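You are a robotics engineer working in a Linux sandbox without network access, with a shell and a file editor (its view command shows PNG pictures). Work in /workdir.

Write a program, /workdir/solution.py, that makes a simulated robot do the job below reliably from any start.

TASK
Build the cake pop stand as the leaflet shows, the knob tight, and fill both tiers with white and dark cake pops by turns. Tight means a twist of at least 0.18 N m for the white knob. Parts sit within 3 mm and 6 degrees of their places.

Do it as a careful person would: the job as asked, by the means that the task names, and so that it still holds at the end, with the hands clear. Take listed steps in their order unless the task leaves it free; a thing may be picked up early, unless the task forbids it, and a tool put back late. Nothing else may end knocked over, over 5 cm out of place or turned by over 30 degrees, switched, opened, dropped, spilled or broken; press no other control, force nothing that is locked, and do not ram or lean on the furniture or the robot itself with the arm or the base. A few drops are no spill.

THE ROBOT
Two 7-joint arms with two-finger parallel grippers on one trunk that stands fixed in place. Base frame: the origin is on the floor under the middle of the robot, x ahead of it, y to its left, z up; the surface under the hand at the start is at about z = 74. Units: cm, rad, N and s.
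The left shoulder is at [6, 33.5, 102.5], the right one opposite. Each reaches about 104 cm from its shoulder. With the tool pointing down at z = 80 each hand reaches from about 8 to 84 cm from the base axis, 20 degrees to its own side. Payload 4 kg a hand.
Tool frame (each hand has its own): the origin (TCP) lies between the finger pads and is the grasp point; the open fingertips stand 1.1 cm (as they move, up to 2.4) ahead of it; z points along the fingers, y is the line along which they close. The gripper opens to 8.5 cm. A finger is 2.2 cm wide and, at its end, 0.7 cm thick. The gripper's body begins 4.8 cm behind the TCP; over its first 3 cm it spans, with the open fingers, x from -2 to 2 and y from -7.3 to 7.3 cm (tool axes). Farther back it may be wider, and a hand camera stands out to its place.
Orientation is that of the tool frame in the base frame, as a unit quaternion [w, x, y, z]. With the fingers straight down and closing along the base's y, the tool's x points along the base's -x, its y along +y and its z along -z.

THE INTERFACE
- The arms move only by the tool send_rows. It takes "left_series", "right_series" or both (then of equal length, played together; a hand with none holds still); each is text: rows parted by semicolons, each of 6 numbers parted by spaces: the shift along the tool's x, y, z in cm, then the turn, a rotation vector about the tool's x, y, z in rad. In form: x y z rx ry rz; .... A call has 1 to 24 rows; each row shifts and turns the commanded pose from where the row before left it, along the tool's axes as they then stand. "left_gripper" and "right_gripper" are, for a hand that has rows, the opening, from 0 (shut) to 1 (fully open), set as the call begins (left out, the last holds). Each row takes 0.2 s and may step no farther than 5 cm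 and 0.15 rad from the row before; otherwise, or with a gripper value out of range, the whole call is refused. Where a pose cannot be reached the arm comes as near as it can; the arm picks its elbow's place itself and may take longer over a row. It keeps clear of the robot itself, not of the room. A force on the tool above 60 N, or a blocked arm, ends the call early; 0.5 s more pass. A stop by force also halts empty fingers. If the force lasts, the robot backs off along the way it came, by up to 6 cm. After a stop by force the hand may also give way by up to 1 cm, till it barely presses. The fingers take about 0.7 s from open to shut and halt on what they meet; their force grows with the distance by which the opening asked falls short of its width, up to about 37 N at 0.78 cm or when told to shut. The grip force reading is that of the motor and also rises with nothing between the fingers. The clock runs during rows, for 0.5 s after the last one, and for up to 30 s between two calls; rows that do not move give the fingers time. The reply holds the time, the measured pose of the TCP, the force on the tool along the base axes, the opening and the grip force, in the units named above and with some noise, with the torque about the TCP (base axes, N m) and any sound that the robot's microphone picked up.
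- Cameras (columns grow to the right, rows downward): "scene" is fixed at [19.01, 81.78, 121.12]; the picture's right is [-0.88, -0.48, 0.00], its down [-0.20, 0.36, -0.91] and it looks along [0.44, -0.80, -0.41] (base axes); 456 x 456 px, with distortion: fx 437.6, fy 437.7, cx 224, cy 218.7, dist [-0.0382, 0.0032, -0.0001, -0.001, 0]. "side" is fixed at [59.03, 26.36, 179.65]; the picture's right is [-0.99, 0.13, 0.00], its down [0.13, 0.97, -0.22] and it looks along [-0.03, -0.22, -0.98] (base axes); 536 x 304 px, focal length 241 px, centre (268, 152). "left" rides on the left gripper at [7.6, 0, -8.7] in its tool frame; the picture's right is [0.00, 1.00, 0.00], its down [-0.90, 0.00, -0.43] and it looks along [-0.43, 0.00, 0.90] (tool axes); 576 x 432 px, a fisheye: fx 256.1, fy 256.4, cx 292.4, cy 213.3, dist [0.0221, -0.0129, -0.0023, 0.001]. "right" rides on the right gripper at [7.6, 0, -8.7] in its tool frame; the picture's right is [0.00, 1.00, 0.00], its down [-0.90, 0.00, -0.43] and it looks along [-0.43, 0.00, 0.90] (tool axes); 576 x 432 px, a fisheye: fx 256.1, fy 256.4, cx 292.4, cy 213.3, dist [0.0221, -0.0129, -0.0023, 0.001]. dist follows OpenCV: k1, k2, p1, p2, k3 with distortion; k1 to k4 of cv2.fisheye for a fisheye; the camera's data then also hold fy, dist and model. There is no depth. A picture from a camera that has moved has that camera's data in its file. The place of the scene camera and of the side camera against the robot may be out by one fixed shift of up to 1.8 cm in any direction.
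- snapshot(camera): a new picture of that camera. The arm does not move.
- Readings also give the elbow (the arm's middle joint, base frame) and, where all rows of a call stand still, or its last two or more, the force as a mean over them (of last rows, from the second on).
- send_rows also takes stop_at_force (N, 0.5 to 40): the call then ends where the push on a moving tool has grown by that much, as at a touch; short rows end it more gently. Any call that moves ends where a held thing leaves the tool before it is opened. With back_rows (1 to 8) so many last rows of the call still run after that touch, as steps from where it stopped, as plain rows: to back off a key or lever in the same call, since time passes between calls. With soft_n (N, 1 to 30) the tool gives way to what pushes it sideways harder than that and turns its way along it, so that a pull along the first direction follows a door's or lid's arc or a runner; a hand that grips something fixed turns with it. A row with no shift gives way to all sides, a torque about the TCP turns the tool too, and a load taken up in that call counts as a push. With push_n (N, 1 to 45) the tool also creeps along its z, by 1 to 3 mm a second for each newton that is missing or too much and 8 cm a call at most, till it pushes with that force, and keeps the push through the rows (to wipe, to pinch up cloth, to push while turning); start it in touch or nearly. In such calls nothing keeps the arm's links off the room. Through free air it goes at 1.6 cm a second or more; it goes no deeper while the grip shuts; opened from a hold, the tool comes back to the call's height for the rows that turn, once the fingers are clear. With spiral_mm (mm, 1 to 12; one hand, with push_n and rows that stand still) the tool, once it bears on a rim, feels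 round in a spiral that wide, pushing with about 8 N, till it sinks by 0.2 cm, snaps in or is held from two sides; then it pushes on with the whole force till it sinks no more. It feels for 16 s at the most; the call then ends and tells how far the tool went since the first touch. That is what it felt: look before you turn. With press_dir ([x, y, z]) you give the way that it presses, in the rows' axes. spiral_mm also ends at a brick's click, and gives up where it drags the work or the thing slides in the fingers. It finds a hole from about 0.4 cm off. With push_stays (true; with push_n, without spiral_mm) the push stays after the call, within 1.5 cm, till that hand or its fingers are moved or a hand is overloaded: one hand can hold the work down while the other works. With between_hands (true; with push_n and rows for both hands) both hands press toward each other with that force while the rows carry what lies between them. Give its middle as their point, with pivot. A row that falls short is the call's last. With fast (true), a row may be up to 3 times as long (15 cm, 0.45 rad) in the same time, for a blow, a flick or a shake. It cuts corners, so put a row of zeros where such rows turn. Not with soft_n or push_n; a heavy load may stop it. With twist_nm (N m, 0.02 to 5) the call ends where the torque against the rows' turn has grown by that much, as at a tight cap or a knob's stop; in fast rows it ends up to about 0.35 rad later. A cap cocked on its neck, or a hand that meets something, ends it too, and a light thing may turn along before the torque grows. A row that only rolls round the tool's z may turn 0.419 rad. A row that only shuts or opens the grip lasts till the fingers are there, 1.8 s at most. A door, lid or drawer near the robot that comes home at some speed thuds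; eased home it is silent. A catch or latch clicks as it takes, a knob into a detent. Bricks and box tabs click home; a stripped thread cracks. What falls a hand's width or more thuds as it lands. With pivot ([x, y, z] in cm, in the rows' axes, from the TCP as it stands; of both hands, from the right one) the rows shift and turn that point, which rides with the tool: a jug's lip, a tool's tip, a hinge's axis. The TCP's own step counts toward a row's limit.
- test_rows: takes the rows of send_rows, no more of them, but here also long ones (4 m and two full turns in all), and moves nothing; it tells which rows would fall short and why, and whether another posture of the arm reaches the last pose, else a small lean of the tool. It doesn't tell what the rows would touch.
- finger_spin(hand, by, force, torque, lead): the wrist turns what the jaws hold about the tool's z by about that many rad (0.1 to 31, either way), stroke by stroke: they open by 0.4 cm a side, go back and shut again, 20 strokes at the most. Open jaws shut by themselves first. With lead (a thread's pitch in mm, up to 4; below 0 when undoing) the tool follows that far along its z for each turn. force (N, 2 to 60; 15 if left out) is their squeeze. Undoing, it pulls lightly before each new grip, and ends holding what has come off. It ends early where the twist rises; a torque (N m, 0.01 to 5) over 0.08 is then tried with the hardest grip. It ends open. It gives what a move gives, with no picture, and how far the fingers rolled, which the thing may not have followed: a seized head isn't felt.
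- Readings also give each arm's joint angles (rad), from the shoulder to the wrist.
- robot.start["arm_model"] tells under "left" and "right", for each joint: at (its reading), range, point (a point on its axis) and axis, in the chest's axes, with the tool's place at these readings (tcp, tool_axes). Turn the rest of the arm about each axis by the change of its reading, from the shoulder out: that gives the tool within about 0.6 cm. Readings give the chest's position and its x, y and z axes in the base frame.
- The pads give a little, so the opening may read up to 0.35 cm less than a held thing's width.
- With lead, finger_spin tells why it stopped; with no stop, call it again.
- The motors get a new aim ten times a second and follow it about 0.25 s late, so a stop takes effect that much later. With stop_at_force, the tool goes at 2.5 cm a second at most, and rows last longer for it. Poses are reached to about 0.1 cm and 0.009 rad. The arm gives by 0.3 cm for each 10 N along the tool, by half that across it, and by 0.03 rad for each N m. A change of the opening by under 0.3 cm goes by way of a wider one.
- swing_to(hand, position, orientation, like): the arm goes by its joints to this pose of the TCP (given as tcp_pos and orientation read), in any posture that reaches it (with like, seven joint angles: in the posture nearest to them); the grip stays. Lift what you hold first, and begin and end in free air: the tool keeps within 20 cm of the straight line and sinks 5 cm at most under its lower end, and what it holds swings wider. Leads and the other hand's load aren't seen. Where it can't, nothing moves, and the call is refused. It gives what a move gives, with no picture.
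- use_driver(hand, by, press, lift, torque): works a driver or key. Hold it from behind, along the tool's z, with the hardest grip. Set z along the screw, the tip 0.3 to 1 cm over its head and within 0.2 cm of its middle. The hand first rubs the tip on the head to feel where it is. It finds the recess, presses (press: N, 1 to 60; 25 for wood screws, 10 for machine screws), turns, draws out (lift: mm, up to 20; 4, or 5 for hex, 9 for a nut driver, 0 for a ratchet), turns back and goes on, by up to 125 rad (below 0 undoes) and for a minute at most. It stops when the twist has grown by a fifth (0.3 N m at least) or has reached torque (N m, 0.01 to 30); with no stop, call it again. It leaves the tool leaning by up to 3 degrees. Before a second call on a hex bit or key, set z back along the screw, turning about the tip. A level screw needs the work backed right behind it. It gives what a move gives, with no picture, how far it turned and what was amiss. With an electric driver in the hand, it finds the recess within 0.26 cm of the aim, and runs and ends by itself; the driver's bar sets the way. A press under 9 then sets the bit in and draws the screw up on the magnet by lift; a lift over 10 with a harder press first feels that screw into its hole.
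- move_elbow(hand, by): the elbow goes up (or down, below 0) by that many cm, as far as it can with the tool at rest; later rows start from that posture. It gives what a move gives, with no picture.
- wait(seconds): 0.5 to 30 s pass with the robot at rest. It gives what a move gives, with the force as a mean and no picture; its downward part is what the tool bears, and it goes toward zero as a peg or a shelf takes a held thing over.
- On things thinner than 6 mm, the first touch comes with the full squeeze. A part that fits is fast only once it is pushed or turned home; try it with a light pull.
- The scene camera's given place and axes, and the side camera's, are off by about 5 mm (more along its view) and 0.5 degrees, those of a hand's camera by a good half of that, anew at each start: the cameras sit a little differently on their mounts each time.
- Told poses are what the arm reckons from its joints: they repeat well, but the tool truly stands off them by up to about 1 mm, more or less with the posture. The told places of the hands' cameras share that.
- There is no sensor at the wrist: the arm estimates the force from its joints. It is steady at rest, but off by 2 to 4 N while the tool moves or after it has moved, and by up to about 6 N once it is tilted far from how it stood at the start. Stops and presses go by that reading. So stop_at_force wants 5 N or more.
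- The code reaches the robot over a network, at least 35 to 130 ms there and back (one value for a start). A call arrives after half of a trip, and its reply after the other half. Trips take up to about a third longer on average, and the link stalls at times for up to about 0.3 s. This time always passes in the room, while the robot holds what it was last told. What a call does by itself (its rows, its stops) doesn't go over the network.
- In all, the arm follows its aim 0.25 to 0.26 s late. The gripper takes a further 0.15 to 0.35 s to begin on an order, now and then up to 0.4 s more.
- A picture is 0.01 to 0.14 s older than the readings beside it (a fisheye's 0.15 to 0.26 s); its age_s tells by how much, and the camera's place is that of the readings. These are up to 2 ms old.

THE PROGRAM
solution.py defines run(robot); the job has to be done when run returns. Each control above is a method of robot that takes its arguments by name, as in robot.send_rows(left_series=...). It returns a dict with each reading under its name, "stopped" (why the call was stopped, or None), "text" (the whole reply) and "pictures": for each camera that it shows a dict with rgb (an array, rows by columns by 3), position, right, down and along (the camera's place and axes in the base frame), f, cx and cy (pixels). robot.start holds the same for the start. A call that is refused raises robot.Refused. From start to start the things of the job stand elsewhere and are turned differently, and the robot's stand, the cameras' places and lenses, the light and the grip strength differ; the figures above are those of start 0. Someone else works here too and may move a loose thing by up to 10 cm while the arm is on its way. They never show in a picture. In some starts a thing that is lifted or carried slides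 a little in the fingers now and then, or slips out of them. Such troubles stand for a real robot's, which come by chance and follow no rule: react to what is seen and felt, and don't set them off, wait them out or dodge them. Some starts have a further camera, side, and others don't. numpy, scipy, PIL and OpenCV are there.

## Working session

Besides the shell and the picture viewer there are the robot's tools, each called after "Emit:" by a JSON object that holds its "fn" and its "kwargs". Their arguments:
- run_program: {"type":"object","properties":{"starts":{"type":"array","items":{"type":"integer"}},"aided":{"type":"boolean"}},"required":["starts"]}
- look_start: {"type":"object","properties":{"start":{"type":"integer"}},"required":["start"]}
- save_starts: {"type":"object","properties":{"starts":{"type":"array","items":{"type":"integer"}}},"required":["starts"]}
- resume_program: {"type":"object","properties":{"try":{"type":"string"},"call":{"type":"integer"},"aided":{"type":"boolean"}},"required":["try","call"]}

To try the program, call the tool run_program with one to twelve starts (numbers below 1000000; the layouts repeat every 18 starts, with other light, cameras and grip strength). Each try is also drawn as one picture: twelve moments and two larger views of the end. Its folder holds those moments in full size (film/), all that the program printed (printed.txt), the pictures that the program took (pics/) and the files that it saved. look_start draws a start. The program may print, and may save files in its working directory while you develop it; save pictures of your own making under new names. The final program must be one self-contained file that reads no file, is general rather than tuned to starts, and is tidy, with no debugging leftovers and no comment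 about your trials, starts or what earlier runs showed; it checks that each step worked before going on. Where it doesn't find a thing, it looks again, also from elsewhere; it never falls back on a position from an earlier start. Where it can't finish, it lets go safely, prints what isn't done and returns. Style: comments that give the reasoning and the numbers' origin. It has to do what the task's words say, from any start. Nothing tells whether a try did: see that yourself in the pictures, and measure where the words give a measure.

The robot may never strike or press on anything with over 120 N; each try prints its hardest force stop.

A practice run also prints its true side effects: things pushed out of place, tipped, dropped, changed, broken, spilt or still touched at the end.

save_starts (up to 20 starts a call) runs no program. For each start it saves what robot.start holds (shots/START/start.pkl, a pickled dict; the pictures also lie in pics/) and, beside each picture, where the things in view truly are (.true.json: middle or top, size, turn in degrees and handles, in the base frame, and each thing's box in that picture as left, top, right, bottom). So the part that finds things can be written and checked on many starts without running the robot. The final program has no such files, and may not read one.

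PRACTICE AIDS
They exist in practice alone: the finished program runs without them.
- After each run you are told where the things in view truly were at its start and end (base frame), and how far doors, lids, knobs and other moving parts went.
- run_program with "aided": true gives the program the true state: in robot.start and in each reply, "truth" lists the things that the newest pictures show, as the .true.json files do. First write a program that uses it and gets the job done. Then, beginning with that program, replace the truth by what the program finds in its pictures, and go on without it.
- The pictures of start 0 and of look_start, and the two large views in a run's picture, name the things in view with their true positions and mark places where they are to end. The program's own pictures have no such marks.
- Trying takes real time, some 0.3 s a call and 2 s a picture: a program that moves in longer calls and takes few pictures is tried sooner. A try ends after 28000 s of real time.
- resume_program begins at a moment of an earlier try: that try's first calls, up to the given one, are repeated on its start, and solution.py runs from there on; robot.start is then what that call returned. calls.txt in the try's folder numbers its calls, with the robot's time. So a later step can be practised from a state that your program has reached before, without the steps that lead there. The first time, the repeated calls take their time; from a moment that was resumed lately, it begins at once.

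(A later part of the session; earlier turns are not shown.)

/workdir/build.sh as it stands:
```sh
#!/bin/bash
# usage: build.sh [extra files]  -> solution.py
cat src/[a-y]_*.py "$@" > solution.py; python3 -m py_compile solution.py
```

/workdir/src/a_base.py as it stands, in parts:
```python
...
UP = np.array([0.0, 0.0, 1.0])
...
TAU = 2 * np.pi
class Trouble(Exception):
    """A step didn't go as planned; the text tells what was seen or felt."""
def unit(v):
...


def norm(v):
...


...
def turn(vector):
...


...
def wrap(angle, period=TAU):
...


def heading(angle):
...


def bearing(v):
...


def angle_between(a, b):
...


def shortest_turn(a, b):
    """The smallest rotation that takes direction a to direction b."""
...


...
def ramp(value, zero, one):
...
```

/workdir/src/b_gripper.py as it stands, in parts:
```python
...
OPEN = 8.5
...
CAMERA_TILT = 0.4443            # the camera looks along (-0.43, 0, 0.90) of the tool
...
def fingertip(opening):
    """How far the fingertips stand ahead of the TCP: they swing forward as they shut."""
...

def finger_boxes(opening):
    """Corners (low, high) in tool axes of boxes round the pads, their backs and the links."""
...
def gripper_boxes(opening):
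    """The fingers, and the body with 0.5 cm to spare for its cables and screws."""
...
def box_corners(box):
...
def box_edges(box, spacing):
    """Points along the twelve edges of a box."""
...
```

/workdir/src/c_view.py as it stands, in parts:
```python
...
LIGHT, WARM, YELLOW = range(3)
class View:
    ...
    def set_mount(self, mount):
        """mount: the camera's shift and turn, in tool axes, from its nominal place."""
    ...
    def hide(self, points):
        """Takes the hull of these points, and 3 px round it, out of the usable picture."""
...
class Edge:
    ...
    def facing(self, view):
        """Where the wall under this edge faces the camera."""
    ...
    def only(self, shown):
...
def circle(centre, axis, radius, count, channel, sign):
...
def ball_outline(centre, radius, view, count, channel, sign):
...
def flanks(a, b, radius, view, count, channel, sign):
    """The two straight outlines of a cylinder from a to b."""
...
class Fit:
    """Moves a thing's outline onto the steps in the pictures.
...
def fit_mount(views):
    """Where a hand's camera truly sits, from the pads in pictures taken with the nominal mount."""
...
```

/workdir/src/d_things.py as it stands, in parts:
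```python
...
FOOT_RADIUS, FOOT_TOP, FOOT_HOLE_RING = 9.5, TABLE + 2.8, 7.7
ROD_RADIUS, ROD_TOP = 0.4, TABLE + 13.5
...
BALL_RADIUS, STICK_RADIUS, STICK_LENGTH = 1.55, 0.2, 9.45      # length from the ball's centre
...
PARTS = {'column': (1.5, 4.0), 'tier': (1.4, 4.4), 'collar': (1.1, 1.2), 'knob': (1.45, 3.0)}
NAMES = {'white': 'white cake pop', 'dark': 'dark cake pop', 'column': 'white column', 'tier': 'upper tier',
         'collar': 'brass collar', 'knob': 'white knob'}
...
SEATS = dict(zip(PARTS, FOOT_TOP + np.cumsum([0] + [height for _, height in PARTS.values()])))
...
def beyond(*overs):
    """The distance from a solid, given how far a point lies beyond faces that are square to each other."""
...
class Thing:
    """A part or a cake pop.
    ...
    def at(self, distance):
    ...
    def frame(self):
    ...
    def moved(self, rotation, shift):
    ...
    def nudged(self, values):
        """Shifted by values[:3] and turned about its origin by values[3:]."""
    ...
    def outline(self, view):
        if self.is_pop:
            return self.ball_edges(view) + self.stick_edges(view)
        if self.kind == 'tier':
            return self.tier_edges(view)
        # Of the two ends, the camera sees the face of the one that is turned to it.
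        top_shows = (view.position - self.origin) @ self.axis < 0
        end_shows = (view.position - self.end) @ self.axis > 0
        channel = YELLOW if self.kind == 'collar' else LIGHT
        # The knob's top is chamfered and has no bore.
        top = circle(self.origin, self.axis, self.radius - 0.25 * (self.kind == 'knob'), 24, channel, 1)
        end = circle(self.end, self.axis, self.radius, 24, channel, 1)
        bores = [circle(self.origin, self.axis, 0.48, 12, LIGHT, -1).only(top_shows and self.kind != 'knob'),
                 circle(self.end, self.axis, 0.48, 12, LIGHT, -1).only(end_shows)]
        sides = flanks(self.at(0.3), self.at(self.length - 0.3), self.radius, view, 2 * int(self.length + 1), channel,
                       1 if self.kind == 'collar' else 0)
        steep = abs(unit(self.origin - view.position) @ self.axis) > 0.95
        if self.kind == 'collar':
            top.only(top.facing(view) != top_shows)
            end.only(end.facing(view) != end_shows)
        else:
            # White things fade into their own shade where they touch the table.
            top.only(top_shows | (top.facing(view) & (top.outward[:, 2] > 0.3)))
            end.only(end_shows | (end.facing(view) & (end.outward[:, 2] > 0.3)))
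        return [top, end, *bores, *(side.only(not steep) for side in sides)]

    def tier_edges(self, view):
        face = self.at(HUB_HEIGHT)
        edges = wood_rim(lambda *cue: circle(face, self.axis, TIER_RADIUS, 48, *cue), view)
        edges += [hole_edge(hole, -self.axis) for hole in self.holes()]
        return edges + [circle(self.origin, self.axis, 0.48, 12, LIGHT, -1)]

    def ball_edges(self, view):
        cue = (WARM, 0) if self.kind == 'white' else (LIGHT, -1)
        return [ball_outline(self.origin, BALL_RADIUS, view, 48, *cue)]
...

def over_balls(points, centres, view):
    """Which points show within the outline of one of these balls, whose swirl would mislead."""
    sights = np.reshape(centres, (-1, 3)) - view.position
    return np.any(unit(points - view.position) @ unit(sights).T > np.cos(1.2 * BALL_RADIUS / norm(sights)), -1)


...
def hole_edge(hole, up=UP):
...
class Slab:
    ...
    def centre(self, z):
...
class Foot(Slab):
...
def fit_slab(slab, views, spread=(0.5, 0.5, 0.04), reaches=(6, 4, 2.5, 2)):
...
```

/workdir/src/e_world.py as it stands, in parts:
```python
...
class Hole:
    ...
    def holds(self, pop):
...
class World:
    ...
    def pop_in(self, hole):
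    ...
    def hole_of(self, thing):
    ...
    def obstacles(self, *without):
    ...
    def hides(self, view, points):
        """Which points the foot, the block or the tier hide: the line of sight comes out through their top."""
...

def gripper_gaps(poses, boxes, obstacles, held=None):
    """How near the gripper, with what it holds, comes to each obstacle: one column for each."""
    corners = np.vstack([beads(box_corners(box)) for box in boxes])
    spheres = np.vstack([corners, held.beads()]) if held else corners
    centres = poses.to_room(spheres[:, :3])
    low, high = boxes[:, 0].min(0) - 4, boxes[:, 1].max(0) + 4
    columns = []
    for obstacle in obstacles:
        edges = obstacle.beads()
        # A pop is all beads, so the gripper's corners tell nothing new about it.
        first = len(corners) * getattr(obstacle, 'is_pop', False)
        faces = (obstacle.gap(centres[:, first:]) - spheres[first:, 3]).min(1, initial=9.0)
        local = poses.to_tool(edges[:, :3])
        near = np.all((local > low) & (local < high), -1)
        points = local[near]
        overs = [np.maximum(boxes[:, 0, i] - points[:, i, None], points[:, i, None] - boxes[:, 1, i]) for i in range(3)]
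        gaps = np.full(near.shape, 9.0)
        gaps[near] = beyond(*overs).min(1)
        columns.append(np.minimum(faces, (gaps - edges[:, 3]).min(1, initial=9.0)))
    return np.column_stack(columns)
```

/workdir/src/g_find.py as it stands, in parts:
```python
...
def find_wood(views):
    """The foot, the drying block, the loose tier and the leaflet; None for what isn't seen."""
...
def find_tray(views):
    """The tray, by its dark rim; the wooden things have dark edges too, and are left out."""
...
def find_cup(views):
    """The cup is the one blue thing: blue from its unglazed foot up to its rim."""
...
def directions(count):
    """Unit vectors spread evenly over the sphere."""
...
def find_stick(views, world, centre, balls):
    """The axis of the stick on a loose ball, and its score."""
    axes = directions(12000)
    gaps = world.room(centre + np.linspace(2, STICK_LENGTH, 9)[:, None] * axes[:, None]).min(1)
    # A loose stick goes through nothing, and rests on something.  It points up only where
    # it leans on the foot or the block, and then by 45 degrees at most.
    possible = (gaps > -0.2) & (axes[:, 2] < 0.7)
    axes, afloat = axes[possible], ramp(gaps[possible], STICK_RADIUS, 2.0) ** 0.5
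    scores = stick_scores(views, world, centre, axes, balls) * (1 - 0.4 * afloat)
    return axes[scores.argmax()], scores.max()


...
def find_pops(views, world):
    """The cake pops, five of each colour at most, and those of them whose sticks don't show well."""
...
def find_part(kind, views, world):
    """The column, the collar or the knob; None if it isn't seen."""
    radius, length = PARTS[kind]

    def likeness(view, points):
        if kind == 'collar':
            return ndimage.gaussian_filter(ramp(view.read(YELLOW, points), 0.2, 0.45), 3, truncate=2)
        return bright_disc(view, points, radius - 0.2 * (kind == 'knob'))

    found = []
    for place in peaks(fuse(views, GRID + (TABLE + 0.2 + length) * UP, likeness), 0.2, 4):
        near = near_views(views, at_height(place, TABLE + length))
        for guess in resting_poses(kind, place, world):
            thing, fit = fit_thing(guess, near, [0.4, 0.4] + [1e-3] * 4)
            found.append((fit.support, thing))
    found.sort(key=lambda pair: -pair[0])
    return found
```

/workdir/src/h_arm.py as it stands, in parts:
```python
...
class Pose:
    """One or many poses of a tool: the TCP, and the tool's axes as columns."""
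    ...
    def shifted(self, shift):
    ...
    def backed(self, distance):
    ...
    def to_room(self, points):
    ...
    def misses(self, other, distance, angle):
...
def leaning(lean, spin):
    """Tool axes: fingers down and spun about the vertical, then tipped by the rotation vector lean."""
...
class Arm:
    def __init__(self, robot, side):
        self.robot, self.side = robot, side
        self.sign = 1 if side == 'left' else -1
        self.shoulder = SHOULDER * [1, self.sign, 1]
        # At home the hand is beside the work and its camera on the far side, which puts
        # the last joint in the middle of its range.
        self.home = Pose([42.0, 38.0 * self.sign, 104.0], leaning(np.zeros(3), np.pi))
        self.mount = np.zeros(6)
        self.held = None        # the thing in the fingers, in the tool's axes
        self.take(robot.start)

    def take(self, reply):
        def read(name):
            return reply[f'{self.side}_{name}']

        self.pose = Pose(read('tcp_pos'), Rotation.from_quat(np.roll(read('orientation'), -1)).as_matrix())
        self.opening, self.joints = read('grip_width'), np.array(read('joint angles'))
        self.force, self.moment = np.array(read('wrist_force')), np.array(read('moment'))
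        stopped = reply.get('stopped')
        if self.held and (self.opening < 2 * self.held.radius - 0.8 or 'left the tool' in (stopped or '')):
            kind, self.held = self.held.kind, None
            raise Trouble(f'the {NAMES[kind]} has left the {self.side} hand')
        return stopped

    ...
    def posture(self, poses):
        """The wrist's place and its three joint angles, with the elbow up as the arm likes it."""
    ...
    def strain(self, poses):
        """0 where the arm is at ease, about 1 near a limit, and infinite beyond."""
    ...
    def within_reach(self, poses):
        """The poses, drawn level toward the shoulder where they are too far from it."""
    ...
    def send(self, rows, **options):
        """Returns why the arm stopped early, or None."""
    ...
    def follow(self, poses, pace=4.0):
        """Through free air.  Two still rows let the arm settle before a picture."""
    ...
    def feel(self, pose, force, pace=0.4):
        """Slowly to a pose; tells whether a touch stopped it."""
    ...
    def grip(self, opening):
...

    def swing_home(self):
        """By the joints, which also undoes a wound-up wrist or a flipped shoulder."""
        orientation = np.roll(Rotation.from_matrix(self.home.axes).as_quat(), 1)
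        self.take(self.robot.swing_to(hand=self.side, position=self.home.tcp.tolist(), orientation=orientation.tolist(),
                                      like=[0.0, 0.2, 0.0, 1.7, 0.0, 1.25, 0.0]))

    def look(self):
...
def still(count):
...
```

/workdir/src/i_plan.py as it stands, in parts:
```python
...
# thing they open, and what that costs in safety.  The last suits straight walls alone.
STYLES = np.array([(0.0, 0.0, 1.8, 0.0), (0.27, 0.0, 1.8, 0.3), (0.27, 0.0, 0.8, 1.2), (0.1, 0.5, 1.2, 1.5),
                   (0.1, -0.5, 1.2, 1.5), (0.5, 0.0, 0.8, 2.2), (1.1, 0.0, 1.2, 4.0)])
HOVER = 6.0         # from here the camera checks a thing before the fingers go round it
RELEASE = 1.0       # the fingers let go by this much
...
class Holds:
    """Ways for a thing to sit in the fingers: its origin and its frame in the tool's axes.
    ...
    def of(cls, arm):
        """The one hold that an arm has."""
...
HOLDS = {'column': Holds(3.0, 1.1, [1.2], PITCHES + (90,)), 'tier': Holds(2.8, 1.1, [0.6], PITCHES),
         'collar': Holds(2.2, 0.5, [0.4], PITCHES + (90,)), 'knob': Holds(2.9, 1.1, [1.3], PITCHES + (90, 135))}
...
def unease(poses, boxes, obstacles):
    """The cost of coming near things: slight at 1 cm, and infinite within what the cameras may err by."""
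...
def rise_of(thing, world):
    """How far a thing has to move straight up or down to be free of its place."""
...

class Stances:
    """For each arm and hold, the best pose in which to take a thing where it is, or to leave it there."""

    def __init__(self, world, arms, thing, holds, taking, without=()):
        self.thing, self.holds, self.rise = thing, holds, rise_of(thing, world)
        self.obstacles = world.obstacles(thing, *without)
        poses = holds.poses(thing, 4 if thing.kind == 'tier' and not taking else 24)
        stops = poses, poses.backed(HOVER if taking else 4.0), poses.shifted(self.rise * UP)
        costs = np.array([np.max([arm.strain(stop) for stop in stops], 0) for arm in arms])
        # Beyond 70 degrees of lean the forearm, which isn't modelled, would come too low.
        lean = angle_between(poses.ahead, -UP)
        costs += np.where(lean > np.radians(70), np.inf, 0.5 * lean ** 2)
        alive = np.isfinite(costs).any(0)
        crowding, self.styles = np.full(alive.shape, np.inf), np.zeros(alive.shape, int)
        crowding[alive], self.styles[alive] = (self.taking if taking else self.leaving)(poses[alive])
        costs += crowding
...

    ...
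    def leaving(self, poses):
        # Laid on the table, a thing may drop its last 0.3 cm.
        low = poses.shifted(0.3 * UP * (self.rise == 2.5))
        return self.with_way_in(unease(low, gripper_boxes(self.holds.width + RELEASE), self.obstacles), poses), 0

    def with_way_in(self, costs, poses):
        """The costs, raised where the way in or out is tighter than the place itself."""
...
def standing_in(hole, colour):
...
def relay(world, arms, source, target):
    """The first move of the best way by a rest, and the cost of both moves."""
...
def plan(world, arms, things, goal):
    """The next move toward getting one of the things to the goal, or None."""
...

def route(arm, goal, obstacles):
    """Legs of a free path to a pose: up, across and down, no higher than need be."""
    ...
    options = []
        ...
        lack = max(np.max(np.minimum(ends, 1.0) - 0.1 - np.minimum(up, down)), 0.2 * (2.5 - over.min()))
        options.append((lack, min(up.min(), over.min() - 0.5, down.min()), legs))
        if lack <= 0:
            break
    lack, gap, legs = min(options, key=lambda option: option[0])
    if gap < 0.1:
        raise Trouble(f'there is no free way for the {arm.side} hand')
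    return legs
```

```bash
cd /workdir; python3 - <<'E'
s=open('src/i_plan.py').read()
s=s.replace("(0.1, 0.5, 1.2, 1.5),\n                   (0.1, -0.5, 1.2, 1.5)","(0.27, 0.5, 0.9, 2.0),\n                   (0.27, -0.5, 0.9, 2.0)")
s=s.replace('''        poses = holds.poses(thing, 4 if''','''        poses = holds.poses(thing if taking else as_let_go(thing), 4 if''')
s=s.replace('''        # Laid on the table, a thing may drop its last 0.3 cm.
        low = poses.shifted(0.3 * UP * (self.rise == 2.5))
        return self.with_way_in(unease(low, gripper_boxes(self.holds.width + RELEASE), self.obstacles), poses), 0''','''        return self.with_way_in(unease(poses, gripper_boxes(self.holds.width + RELEASE), self.obstacles), poses), 0''')
s=s.replace('''class Stances:''','''def as_let_go(thing):
    """A thing that is to lie is let go level and 0.2 cm over the table, which leaves room for the fingers."""
    return thing if thing.upright else Thing(thing.kind, thing.origin + 0.2 * UP, thing.axis * [1, 1, 0])


class Stances:''')
s=s.replace('''        alive = np.isfinite(costs).any(0)
''','''        if thing.kind == 'knob' and not taking:
            # Strokes to both sides want the last joint in the middle of its range.
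            costs += [arm.posture(poses)[3] ** 2 for arm in arms]
        alive = np.isfinite(costs).any(0)
''')
s=s.replace('''        options.append((lack, min(up.min(), over.min() - 0.5, down.min()), legs))''','''        options.append((lack, np.min(np.minimum.reduce([up, over - 0.5, down]) - np.minimum(ends - 0.15, 0.1)), legs))''')
s=s.replace('''    lack, gap, legs = min(options, key=lambda option: option[0])
    if gap < 0.1:''','''    _, spare, legs = min(options, key=lambda option: option[0])
    if spare < 0:''')
s=s.replace('''def route(arm''','''def pressing_pose(world, arm):
    """Where a shut hand can hold the foot down, leaning well away from the rod and from the other hand."""
    toward = bearing(arm.shoulder - world.foot.middle)
    # Between the holes, and far enough in that the push doesn't tip the foot.
    sides = [side for side in world.foot.yaw + np.arange(12) * TAU / 12 if abs(wrap(side - toward)) < 1.5]
    side, lean, spin = np.array(list(itertools.product(sides, np.radians([45, 55]), np.arange(24) * TAU / 24))).T
    axes = leaning(np.cross(UP, heading(side)) * lean[:, None], spin)
    tips = Pose(np.zeros(3), axes).to_room(np.vstack([box_corners(box) for box in finger_boxes(0.0)]))
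    lowest = tips[np.arange(len(tips)), tips[..., 2].argmin(1)]
    poses = Pose(world.foot.centre(FOOT_TOP) + 7.6 * heading(side) - fingertip(0) * axes[..., 2], axes)
    poses = poses.shifted((FOOT_TOP - poses.tcp[:, 2:] - lowest[:, 2:]) * UP)
    others = [obstacle for obstacle in world.obstacles() if obstacle is not world.foot]
    # The pads' flat end bears better than a corner, and the side of the arm's own shoulder is freest.
    costs = arm.strain(poses) + unease(poses, gripper_boxes(0.0), others) + wrap(side - toward) ** 2
    costs += arm.strain(poses.backed(HOVER)) + 2 * abs(axes[:, 2, 1])
    if not np.isfinite(costs.min()):
        raise Trouble(f'the {arm.side} hand has no room to hold the foot')
    return poses[costs.argmin()]


class OtherHand:
    """The hand that isn't moving, as an obstacle."""

    def __init__(self, arm):
        self.pose, self.boxes = arm.pose, gripper_boxes(arm.opening)

    def gap(self, points):
        local = (points - self.pose.tcp) @ self.pose.axes
        return box_gaps(local, self.boxes)

    def beads(self):
        return beads(self.pose.to_room(np.vstack([box_edges(box, 4.0) for box in self.boxes[-5:]])))


def route(arm''')
open('src/i_plan.py','w').write(s)

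s=open('src/e_world.py').read()
s=s.replace('''        points = local[near]
        overs = [np.maximum(boxes[:, 0, i] - points[:, i, None], points[:, i, None] - boxes[:, 1, i]) for i in range(3)]
        gaps = np.full(near.shape, 9.0)
        gaps[near] = beyond(*overs).min(1)
''','''        gaps = np.full(near.shape, 9.0)
        gaps[near] = box_gaps(local[near], boxes)
''')
s=s.replace('''def gripper_gaps(''','''def box_gaps(points, boxes):
    """The distance from each point to the nearest of the boxes."""
    return beyond(*(np.maximum(boxes[:, 0, i] - points[..., i, None], points[..., i, None] - boxes[:, 1, i])
                    for i in range(3))).min(-1)


def gripper_gaps(''')
open('src/e_world.py','w').write(s)

s=open('src/g_find.py').read()
s=s.replace("    possible = (gaps > -0.2) & (axes[:, 2] < 0.7)\n    axes, afloat = axes[possible], ramp(gaps[possible], STICK_RADIUS, 2.0) ** 0.5","    possible = (gaps > -0.2) & (axes[:, 2] < 0.7)\n    axes, afloat = axes[possible], ramp(abs(gaps[possible] - STICK_RADIUS), 0, 2.0) ** 0.5")
s=s.replace('''    found.sort(key=lambda pair: -pair[0])
    return found
''','''    # The column passes for the knob with a support of up to 0.5, but is found first.
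    found = [(support, thing) for support, thing in found
             if support > 0.45 and all(other.gap(thing.at(length / 2)) > 0.5 for other in world.obstacles()[1:])]
    return max(found, key=lambda pair: pair[0])[1] if found else None
''')
s+='''

# ------------------------------------------------------------------ second looks

def hide_thing(view, thing):
    if thing.is_pop:
        view.hide(ball_outline(thing.origin, BALL_RADIUS, view, 16, None, 0).points)
        view.hide(np.vstack([edge.points for edge in flanks(thing.origin, thing.end, STICK_RADIUS, view, 2, None, 0)]))
    else:
        view.hide(thing.beads()[:, :3])


def resight(thing, view, world):
    """A resting thing anew from one close picture, or None if it is no longer there.

    What it rests on gives its height, which one picture could not.
    """
    def outline(values, view):
        edges = placed(values).ball_edges(view) if hole else placed(values).outline(view)
        return [edge.only(~world.hides(view, edge.points)) for edge in edges]

    def placed(values):
        return thing.nudged(np.array([*values[:2], 0, 0, 0, values[2]]))

    hole = world.hole_of(thing)
    fit = Fit([view], outline, np.zeros(3), [0.4, 0.4, 0.06], (9, 6, 4, 2.5, 2))
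    print('   resight', thing.kind, fit.values.round(2), fit.seen, '%.2f' % fit.support)
    if fit.seen >= 12 and fit.support > 0.4 and norm(fit.values[:2]) < 0.9:
        return placed(fit.values)


def sight_held(arm, view):
    """The held thing as the hand's camera shows it, or None."""
    load = arm.load
    x, y, z = arm.pose.axes.T

    def placed(values):
        # Between the pads a thing can slide and pivot, but it stays in the middle.
        return load.nudged(np.concatenate([values[0] * x + values[1] * z, values[2] * y + values[3] * load.axis]))

    def outline(values, view):
        return placed(values).ball_edges(view) if load.is_pop else placed(values).outline(view)

    fit = Fit([view], outline, np.zeros(4), [0.15, 0.1, 0.01, 0.02], (6, 4, 2.5, 2))
    print('   held', load.kind, fit.values.round(2), fit.error.round(2), fit.seen, '%.2f %.2f' % (fit.support, fit.swell))
    if fit.support > 0.4:
        return placed(fit.values)


def sight_stick(pop, view):
    """A held pop with its stick's tip where it shows against the wood, or None."""
    axes = directions(60000)
    axes = axes[angle_between(axes, pop.axis) < 0.45]
    inside, outside = (pop.origin + np.array(distances)[:, None] * axes[:, None]
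                       for distances in (STICK_LENGTH - np.linspace(0.15, 2.5, 6), [STICK_LENGTH + 1.2]))

    def whiter(points):
        aside = 0.5 * unit(np.cross(axes[:, None], points - view.position))
        middle, left, right = (view.read(WARM, points + side * aside) for side in (0, 1, -1))
        return np.nan_to_num(np.clip((np.minimum(left, right) - middle) / 0.3, 0, 1)).mean(1)

    scores = whiter(inside) - whiter(outside) - 0.5 * angle_between(axes, pop.axis)
    guess = Thing(pop.kind, pop.origin, axes[scores.argmax()])

    def placed(values):
        return guess.nudged(np.concatenate([np.zeros(3), guess.frame[:, :2] @ values]))

    fit = Fit([view], lambda values, view: placed(values).tip_edges(view), np.zeros(2), [0.04, 0.04], (4, 2.5, 2))
    print('   stick', '%.2f' % scores.max(), fit.values.round(3), fit.error.round(3), fit.seen, '%.2f %.2f' % (fit.support, fit.swell), 'turned %.1f' % np.degrees(angle_between(placed(fit.values).axis, pop.axis)))
    if fit.support > 0.5:
        return placed(fit.values)
'''
open('src/g_find.py','w').write(s)

s=open('src/d_things.py').read()
s=s.replace('''def over_balls(''','''    def tip_edges(self, view):
        """The last of the stick, white against the wood."""
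        end = circle(self.end, self.axis, STICK_RADIUS, 16, WARM, -1)
        return [end.only(end.facing(view)), *flanks(self.at(STICK_LENGTH - 2.5), self.at(STICK_LENGTH - 0.2),
                                                    STICK_RADIUS, view, 6, WARM, -1)]


def over_balls(''').replace("        return edges\n\n\n    def tip_edges","        return edges\n\n    def tip_edges")
s=s.replace("circle(self.origin, self.axis, 0.48, 12","circle(self.origin, self.axis, 0.42, 12").replace("circle(self.end, self.axis, 0.48, 12","circle(self.end, self.axis, 0.42, 12")
open('src/d_things.py','w').write(s)

s=open('src/h_arm.py').read()
s=s.replace("self.held = None        # the thing in the fingers, in the tool's axes","self.held, self.width = None, 0.0       # the thing in the fingers, in the tool's axes, and how wide it is")
s=s.replace("self.opening < 2 * self.held.radius - 0.8","self.opening < self.width - 0.8")
s=s.replace('''    def swing_home(self):''','''    def let_go(self, opening):
        self.held = None
        self.grip(opening)

    def aimed(self, goal):
        """The pose, turned least from the present one, that brings the held thing to the goal."""
        load = self.load
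        rotation = shortest_turn(load.axis, goal.axis)
        if load.kind == 'tier':
            rotation = turn(UP * wrap(bearing(goal.spoke) - bearing(rotation @ load.spoke), TAU / 4)) @ rotation
        return Pose(goal.origin - rotation @ (load.origin - self.pose.tcp), rotation @ self.pose.axes)

    def swing_home(self):''')
open('src/h_arm.py','w').write(s)
E
cat > src/j_job.py <<'E'


# ------------------------------------------------------------------ the job

# Where each hand looks from, as x, y to its own side, z and forward lean.  With a lean of
# CAMERA_TILT the camera looks straight down.  All are above the finished stand.
LOOKOUTS = [(42, 38, 100, 0), (42, 12, 100, 0), (71, 12, 97, CAMERA_TILT), (71, 38, 97, CAMERA_TILT),
            (49, 38, 97, CAMERA_TILT), (49, 12, 97, CAMERA_TILT)]
TOUCH = 9.0             # N; the force reading is off by up to 4 N while the tool moves
THREAD_PITCH = 1.25     # mm, that of an M8 rod
KNOB_ENTRY = 0.38       # the knob goes this far onto the rod before the threads meet
TIGHT = 0.3             # N m: the 0.18 asked for, and the 0.1 by which the reading ripples


class Job:
    def __init__(self, robot):
        self.robot, self.world = robot, World()
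        self.arms = [Arm(robot, side) for side in ('left', 'right')]
        self.calibrated = self.fresh = False

    def other(self, arm):
        return self.arms[arm is self.arms[0]]

    # -------------------------------------------------------------- getting about

    def go(self, arm, pose):
        legs = route(arm, pose, self.world.obstacles() + [OtherHand(self.other(arm))])
        # Every third pose makes a row, and a repeated one keeps the arm from cutting the corner.
        arm.follow([leg[i] for leg in legs for i in [*range(3, len(leg), 3), -1, -1]][:-1])
        if arm.pose.misses(legs[-1][-1], 0.5, 0.04):
            raise Trouble(f'the {arm.side} arm fell short')

    def go_home(self, arm):
        if arm.pose.misses(arm.home, 1.0, 0.1):
            self.go(arm, arm.home)

    # -------------------------------------------------------------- looking

    def lookout(self, arm, x, y, z, lean):
        self.go(arm, arm.within_reach(Pose([x, y, z], leaning([0, -lean, 0], np.pi))))
        return arm.look()

    def calibrate(self, arm, views):
        """The pads at two openings tell where the camera sits on the hand."""
        self.go(arm, Pose([49, 25 * arm.sign, 97], arm.pose.axes))
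        arm.grip(3.0)
        arm.mount = fit_mount([views[0], views[-1], arm.look()]).values
        for view in views:
            view.set_mount(arm.mount)

    def survey(self):
        views = []
        for arm in self.arms:
            self.go_home(self.other(arm))
            arm.grip(OPEN)
            own = [self.lookout(arm, x, y * arm.sign, z, lean) for x, y, z, lean in LOOKOUTS]
            if not self.calibrated:
                self.calibrate(arm, own)
            views += own
        self.calibrated = True
        world = self.world
        before = world.foot
        foot, world.block, tier, leaflet = find_wood(views)
        if not foot:
            raise Trouble('the foot is not in sight')
        # The foot looks the same every 60 degrees, but the colours of its holes don't.
        yaw = before.yaw + wrap(foot.yaw - before.yaw, TAU / 6) if before else foot.yaw
        world.foot = Foot(*foot.middle[:2], yaw)
        world.leaflet, world.tray, world.cup = leaflet or world.leaflet, find_tray(views), find_cup(views)
        world.things = [tier] if tier and 'tier' not in world.built else []
        for kind in ('column', 'collar', 'knob'):
            if kind not in world.built:
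                world.things += filter(None, [find_part(kind, views, world)])
        world.things += find_pops(views, world)[0]
        self.fresh = True

    # -------------------------------------------------------------- taking

    def take(self, move):
        arm, world, thing, pose = self.arms[move.arm], self.world, move.thing, move.pose
        self.go_home(self.other(arm))
        arm.grip(move.width + move.spare)
        self.go(arm, pose.backed(HOVER))
        self.fresh = False
        for distance in (1.5, 0.0):
            seen = resight(thing, arm.look(), world)
            if not seen:
                raise Trouble(f'the {NAMES[thing.kind]} is not where it was')
            rotation = turn(UP * wrap(bearing(seen.axis) - bearing(thing.axis)) * (not thing.upright))
            pose, thing = Pose(seen.origin + rotation @ (pose.tcp - thing.origin), rotation @ pose.axes), seen
            arm.follow([pose.backed(max(distance + 3, 0) if distance else 1.5)], 1.0)
            if arm.feel(pose.backed(distance), TOUCH):
                arm.follow([arm.pose.backed(3.0)], 1.0)
                raise Trouble(f'the fingers met something on the way to the {NAMES[thing.kind]}')
        arm.grip(0.0)
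        print('   opening', arm.opening)
        if not -0.45 < arm.opening - move.width < 0.3:
            arm.grip(move.width + move.spare)
            arm.follow([arm.pose.backed(3.0)], 1.0)
            raise Trouble(f'the fingers closed to {arm.opening:.1f} cm on the {NAMES[thing.kind]}')
        rise = rise_of(thing, world)
        world.things.remove(move.thing)
        # The fingers have centred it.
        gripped = thing.at(0 if move.width > 1 else (pose.tcp - thing.origin) @ thing.axis)
        sideways = arm.pose.axes[:, 1]
        arm.load, arm.width = thing.moved(np.eye(3), sideways * ((arm.pose.tcp - gripped) @ sideways)), move.width
        arm.follow([arm.pose.shifted(rise * UP)], 0.8)
        return arm

    # -------------------------------------------------------------- putting

    def carry(self, arm, goal):
        """To just above the goal."""
        stances = Stances(self.world, [arm], goal, Holds.of(arm), False)
        if not np.isfinite(stances.costs.min()):
            raise Trouble(f'the {NAMES[goal.kind]} does not fit its place as it is held')
        self.go(arm, stances.pose(0, 0)[0].shifted(stances.rise * UP))

    def look_at_load(self, arm, stick=False):
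        """A picture in which the held thing has been measured and then masked."""
        view = arm.look()
        load = sight_held(arm, view)
        if load and stick:
            load = sight_stick(load, view)
        if not load:
            raise Trouble(f'the {NAMES[arm.held.kind]} does not show in the fingers')
        arm.load = load
        hide_thing(view, load)
        return view

    def sight_stand(self, view):
        world = self.world
        for thing in world.things + [world.seat(kind) for kind in world.built]:
            hide_thing(view, thing)
        foot, fit = fit_slab(world.foot, [view], (0.3, 0.3, 0.02))
        print('   foot', (foot.values - world.foot.values).round(2), fit.seen, '%.2f' % fit.support)
        if fit.support < 0.4:
            raise Trouble('the foot is not where it was')
        world.foot = foot

    def sight_hole(self, view, hole):
        """A hole's mouth anew, by its own dark spot among those of its neighbours."""
        mouths = np.array([other.mouth for other in self.world.holes()
                           if other.owner == hole.owner and not self.world.pop_in(other)])
        for thing in self.world.things:
            hide_thing(view, thing)

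        def outline(shift, view, mouths):
            return [hole_edge(mouth + [*shift, 0]).only(~self.world.hides(view, mouth[None])) for mouth in mouths]

        rough = Fit([view], lambda shift, view: outline(shift, view, mouths), np.zeros(2), [0.3, 0.3])
        fine = Fit([view], lambda shift, view: outline(shift, view, [hole.mouth]), rough.values, [0.1, 0.1], (2.5, 2))
        print('   hole', rough.values.round(2), rough.seen, '%.2f' % rough.support, fine.values.round(2), fine.seen, '%.2f' % fine.support)
        if max(rough.support, fine.support * (fine.seen > 5)) < 0.5:
            raise Trouble(f'the hole in the {hole.owner} is not where it was')
        return hole.mouth + [*fine.values, 0]

    def release(self, arm, thing):
        """Lets go, backs off and tells where the thing then is."""
        arm.let_go(arm.width + RELEASE)
        arm.follow([arm.pose.backed(4.0)], 1.0)
        return thing

    def plant(self, arm, hole):
        """The held pop into a hole."""
        kind = arm.held.kind
        self.carry(arm, standing_in(hole, kind))

        def at_depth(depth):
            return arm.aimed(Thing(kind, mouth + (STICK_LENGTH - depth) * UP))

        for attempt in range(3):
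            for height in (0.9, 0.3):
                mouth = self.sight_hole(self.look_at_load(arm, stick=True), hole)
                arm.follow([at_depth(-height)], 0.5)
            touched = arm.feel(at_depth(hole.depth), TOUCH, 0.3)
            depth = mouth[2] - arm.load.end[2]
            print('   depth %.2f' % depth, touched, arm.force)
            if depth > hole.depth - 0.5:
                break
            arm.follow([arm.pose.shifted((depth + 1.8) * UP)], 0.8)
        else:
            raise Trouble(f'the stick does not go into the hole in the {hole.owner}')
        pop = self.release(arm, standing_in(hole, kind))
        self.world.things.append(pop)
        if not resight(pop, arm.look(), self.world):
            raise Trouble(f'the {NAMES[kind]} did not stay in its hole')

    def lay(self, arm, goal):
        """The held thing onto the table."""
        self.carry(arm, goal)
        self.look_at_load(arm)
        arm.feel(arm.aimed(as_let_go(goal)), TOUCH)
        self.world.things.append(self.release(arm, goal))

    def onto_rod(self, arm, entry):
        """The held part over the rod's tip, by `entry` cm."""
        kind = arm.held.kind
        self.carry(arm, self.world.seat(kind))

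        def at_depth(depth):
            seat = self.world.seat(kind)
            return arm.aimed(seat.moved(np.eye(3), (ROD_TOP - depth - SEATS[kind]) * UP))

        for height in (0.8, 0.3):
            self.sight_stand(self.look_at_load(arm))
            arm.follow([at_depth(-height)], 0.5)
        touched = arm.feel(at_depth(entry + 0.1), TOUCH, 0.2)
        print('   entry %.2f' % (ROD_TOP - arm.load.end[2]), touched, arm.force)
        if ROD_TOP - arm.load.end[2] < min(entry - 0.15, 0.6):
            r = arm.send(still(4), push_n=8, spiral_mm=5, press_dir=(-UP @ arm.pose.axes).tolist())
            print('   spiral %.2f' % (ROD_TOP - arm.load.end[2]), r)

    def stack(self, arm):
        """The held part down the rod to its seat."""
        kind = arm.held.kind
        self.onto_rod(arm, 1.0)
        for force in (TOUCH + 3, 2 * TOUCH):
            touched = arm.feel(arm.pose.shifted((SEATS[kind] - 0.05 - arm.load.end[2]) * UP), force, 0.5)
            print('   seat %.2f' % (arm.load.end[2] - SEATS[kind]), touched, arm.force)
            if arm.load.end[2] < SEATS[kind] + 0.3:
                break
        else:
            raise Trouble(f'the {NAMES[kind]} does not slide down the rod')
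        self.release(arm, None)
        self.world.built.append(kind)

    def hold_foot(self, arm):
        pose = pressing_pose(self.world, arm)
        arm.grip(0.0)
        self.go(arm, pose.backed(HOVER))
        arm.follow([pose.backed(1.0).shifted(0.3 * UP), pose.shifted(0.7 * UP)], 1.0)
        if not arm.feel(pose.shifted(-0.7 * UP), 6, 0.2):
            raise Trouble('the foot is not where it was')
        arm.send(still(6), push_n=25, push_stays=True, press_dir=(-UP @ arm.pose.axes).tolist())
        print('   press', (arm.pose.tcp - pose.tcp).round(2), arm.force)

    def screw_on(self, arm):
        helper = self.other(arm)
        self.hold_foot(helper)
        self.onto_rod(arm, KNOB_ENTRY)
        arm.held = None
        self.world.built.append('knob')
        height = arm.pose.tcp[2]
        for _ in range(6):
            reply = self.robot.finger_spin(hand=arm.side, by=12, force=20, torque=TIGHT, lead=THREAD_PITCH)
            stopped = arm.take(reply)
            print('   spin', stopped, reply.get('fingers rolled'), '%.2f' % (arm.pose.tcp[2] - height), arm.joints[6])
            if stopped:
                break
        arm.grip(0.0)
        before = arm.moment[2]
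        stopped = arm.send([[0, 0, 0, 0, 0, 0.05]] * 7, twist_nm=TIGHT)
        print('   twist', stopped, before, arm.moment[2])
        arm.grip(arm.width + RELEASE)
        arm.follow([arm.pose.backed(5.0)], 1.0)
        helper.follow([helper.pose.shifted(1.0 * UP), helper.pose.shifted(1.0 * UP).backed(HOVER)], 1.0)

    def put(self, arm, goal):
        hole = self.world.hole_of(goal)
        if hole:
            self.plant(arm, hole)
        elif goal.is_pop or goal.origin[2] < FOOT_TOP + 2:
            self.lay(arm, goal)
        elif goal.kind == 'knob':
            self.screw_on(arm)
        else:
            self.stack(arm)

    # -------------------------------------------------------------- what comes next

    def wanted(self):
        """The places that the leaflet's next step fills."""
        world = self.world
        for kind in PARTS:
            if kind not in world.built:
                return [world.seat(kind)]
        holes = [hole for hole in world.holes() if hole.colour and not world.pop_in(hole)]
        # The far holes go first, so that no hand has to reach over a pop that it has set.
        return [standing_in(hole, hole.colour) for hole in sorted(holes, key=lambda hole: -hole.mouth[0])
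                if hole.owner == holes[0].owner]

    def next_move(self):
        world = self.world

        def placed(thing):
            hole = world.hole_of(thing)
            return hole and hole.colour == thing.kind

        spare = [thing for thing in world.things if not placed(thing)]
        for thing in spare:
            # What lies on the foot would be in the way of the parts or the holes.
            if world.foot.gap(thing.beads()[:, :3]).min() < 0.8 and thing.beads()[:, 2].max() > FOOT_TOP:
                move = relay(world, self.arms, Stances(world, self.arms, thing, HOLDS[thing.kind], True), None)[0]
                if move:
                    return move
        for goal in self.wanted():
            things = [thing for thing in spare if thing.kind == goal.kind]
            move = things and plan(world, self.arms, things, goal)
            if move:
                return move

    def work(self):
        for arm in self.arms:
            arm.swing_home()
        self.survey()
        for step in range(30):
            move = self.next_move()
            if not move:
                break
            u = move.dbg[0]
            print(move.thing.kind, move.thing.origin.round(1), '->', move.goal.origin.round(1), 'LR'[move.arm], 'pitch %.0f yaw %.0f style %d cost %.1f' % (np.degrees(np.arctan2(u[0], u[2])), np.degrees(np.arcsin(u[1])), move.dbg[1], move.cost))
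            self.put(self.take(move), move.goal)
        for arm in self.arms:
            self.go_home(arm)


def run(robot):
    Job(robot).work()
E
cat > src/dev_rec.py <<'E'


class Recorder:
    """Development only: logs every call and reply (without the pixels)."""
    def __init__(self, robot):
        self._robot = robot
        self.start = robot.start
        self.Refused = robot.Refused
        self.log = [('start', {}, self._slim(robot.start))]

    @staticmethod
    def _slim(r):
        out = dict(r)
        out['pictures'] = {c: {k: v for k, v in p.items() if k != 'rgb'} for c, p in r['pictures'].items()}
        return out

    def __getattr__(self, name):
        def call(**kw):
            try:
                r = getattr(self._robot, name)(**kw)
            except self.Refused as e:
                self.log.append((name, kw, str(e)))
                raise
            self.log.append((name, kw, self._slim(r)))
            return r
        return call


_run, _print, _lines, _rec = run, print, [], []


def print(*a):
    _lines.append('%3d ' % len(_rec[0].log) + ' '.join(str(x) for x in a))


def run(robot):
    import pickle, traceback
    rec = Recorder(robot); _rec.append(rec)
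    np.set_printoptions(precision=2, suppress=True, linewidth=200)
    try:
        _run(rec)
    except Exception:
        _lines.append(traceback.format_exc()); _print(_lines[-1][-300:])
    finally:
        pickle.dump(rec.log, open('log.pkl', 'wb'))
        open('dev.txt', 'w').write('\n'.join(_lines) + '\n')
        _print('\n'.join(l for l in _lines if '!' in l[:6])[-600:])
E
./build.sh src/dev_rec.py
```

```text
(no output)
```

Emit:
{"fn": "run_program", "kwargs": {"starts": [0], "aided": true}}

```text
start 0: the program ran to its end; ended at 174 s after 82 calls; force stops 0; side effects: none; picture: runs/013_start0/film.png
truly, at the start (base frame, cm): round stand foot middle [58.6, 5.0, 80.7], turned -91.0 degrees; white column middle [56.4, 23.0, 76.4], turned -90.0 degrees; upper tier middle [62.4, 34.2, 76.6], turned -90.0 degrees; brass collar middle [65.6, 45.8, 74.6], turned -89.0 degrees; white cake pop middle [44.7, -20.4, 75.0], turned 180.0 degrees; dark cake pop middle [50.9, -24.6, 75.0], turned -15.0 degrees; white cake pop middle [55.3, -19.5, 80.0], turned -90.0 degrees; dark cake pop middle [62.4, -9.0, 80.0], turned -90.0 degrees; white cake pop middle [62.4, -15.9, 80.0], turned -90.0 degrees; dark cake pop middle [62.3, -30.0, 80.0], turned -90.0 degrees; white cake pop middle [62.4, -23.1, 80.0], turned -90.0 degrees; dark cake pop middle [69.3, -19.4, 80.0], turned -90.0 degrees; white cake pop middle [83.1, -18.4, 75.0], turned -18.0 degrees; dark cake pop middle [69.3, -12.4, 80.0], turned -90.0 degrees; white knob middle [68.4, 23.0, 75.9], turned -90.0 degrees; drying block middle [62.4, -19.5, 75.8], turned -90.0 degrees
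truly, at the end (base frame, cm): round stand foot middle [58.6, 5.3, 80.7], turned -91.0 degrees; white column middle [58.6, 5.3, 78.8], turned -46.0 degrees; upper tier middle [58.6, 5.3, 83.0], turned -177.0 degrees; brass collar middle [65.6, 45.8, 74.6], turned -89.0 degrees; white cake pop middle [44.7, -20.4, 75.0], turned 180.0 degrees; dark cake pop middle [50.9, -24.6, 75.0], turned -15.0 degrees; white cake pop middle [55.3, -19.5, 80.0], turned -90.0 degrees; dark cake pop middle [62.4, -9.0, 80.0], turned -90.0 degrees; white cake pop middle [62.4, -15.9, 80.0], turned -90.0 degrees; dark cake pop middle [62.3, -30.0, 80.0], turned -90.0 degrees; white cake pop middle [62.4, -23.1, 80.0], turned -90.0 degrees; dark cake pop middle [69.3, -19.4, 80.0], turned -90.0 degrees; white cake pop middle [83.1, -18.4, 75.0], turned -18.0 degrees; dark cake pop middle [69.3, -12.4, 80.0], turned -90.0 degrees; white knob middle [68.4, 23.0, 75.9], turned -90.0 degrees; stand parts tray middle [62.4, 30.0, 74.5], turned -90.0 degrees
()
    ~~~~~~~~~~~~~~~^^
  File "solution.py", line 1933, in work
    self.put(self.take(move), move.goal)
             ~~~~~~~~~^^^^^^
  File "solution.py", line 1708, in take
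    raise Trouble(f'the {NAMES[thing.kind]} is not where it was')
<run_path>.Trouble: the brass collar is not where it was
```

```bash
cd /workdir && wc -l src/* solution.py && cat build.sh && ls runs | tail -20 && cat runs/013_start0/dev.txt | tail -60
```

```text
    73 src/a_base.py
    56 src/b_gripper.py
   226 src/c_view.py
   325 src/d_things.py
    47 src/dev_rec.py
    95 src/e_world.py
   368 src/g_find.py
   187 src/h_arm.py
   290 src/i_plan.py
   319 src/j_job.py
  1986 solution.py
  3972 total
#!/bin/bash
# usage: build.sh [extra files]  -> solution.py
cat src/[a-y]_*.py "$@" > solution.py; python3 -m py_compile solution.py
011_start37
011_start38
011_start40
011_start41
011_start42
011_start43
011_start44
011_start45
012_start39
012_start46
012_start47
012_start48
012_start49
012_start50
012_start51
012_start52
012_start53
012_start58
012_start60
013_start0
 36 column [56.3 23.  78.4] -> [58.5  5.1 80.8] L pitch 30 yaw 0 style 0 cost 1.1
 40    resight column [ 0.09  0.06 -0.  ] 56 0.70
 43    resight column [-0.05 -0.07 -0.  ] 56 0.71
 46    opening 2.96
 49    held column [-0.08 -0.01  0.   -0.  ] [0.08 0.08 0.01 0.02] 30 0.56 -0.38
 49    foot [-0.01  0.02 -0.  ] 113 0.84
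 51    held column [-0.01  0.01  0.    0.  ] [0.08 0.08 0.01 0.02] 30 0.59 -0.33
 51    foot [0.02 0.04 0.  ] 113 0.80
 53    entry 1.14 False [-0.1 -0.8 -0.3]
 54    seat 0.04 False [-1.5 -0.9  3.8]
 56 tier [62.3 34.2 78.8] -> [58.5  5.2 85.2] L pitch 0 yaw 0 style 1 cost 1.0
 60    resight tier [-0.02 -0.02 -0.02] 103 0.71
 63    resight tier [ 0.    0.01 -0.01] 84 0.71
 66    opening 2.66
 69    held tier [-0.03  0.13  0.   -0.01] [0.03 0.05 0.01 0.01] 71 0.78 0.07
 69    foot [-0.06  0.   -0.01] 62 1.00
 71    held tier [-0.01  0.05  0.   -0.  ] [0.03 0.04 0.01 0.01] 71 0.79 0.19
 71    foot [-0.03  0.01 -0.  ] 63 1.00
 73    entry 0.18 True [-1.5 -0.4 -0.2]
 74    spiral 6.89 stopped in row 4 (left hand): it sank and bears again, or is held from two sides; the commanded pose is now the measured one
 75    seat -0.16 False [-0.6  0.6 -2.8]
 77 collar [65.6 45.8 75.2] -> [58.4  5.2 86.4] L pitch 0 yaw 0 style 1 cost 2.3
 80    resight collar [-0.08 -0.18 -0.  ] 44 0.45
 83    resight collar [0.15 0.23 0.  ] 44 0.34
Traceback (most recent call last):
  File "solution.py", line 1980, in run
    _run(rec)
    ~~~~^^^^^
  File "solution.py", line 1939, in run
    Job(robot).work()
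    ~~~~~~~~~~~~~~~^^
  File "solution.py", line 1933, in work
    self.put(self.take(move), move.goal)
             ~~~~~~~~~^^^^^^
  File "solution.py", line 1708, in take
    raise Trouble(f'the {NAMES[thing.kind]} is not where it was')
<run_path>.Trouble: the brass collar is not where it was
```

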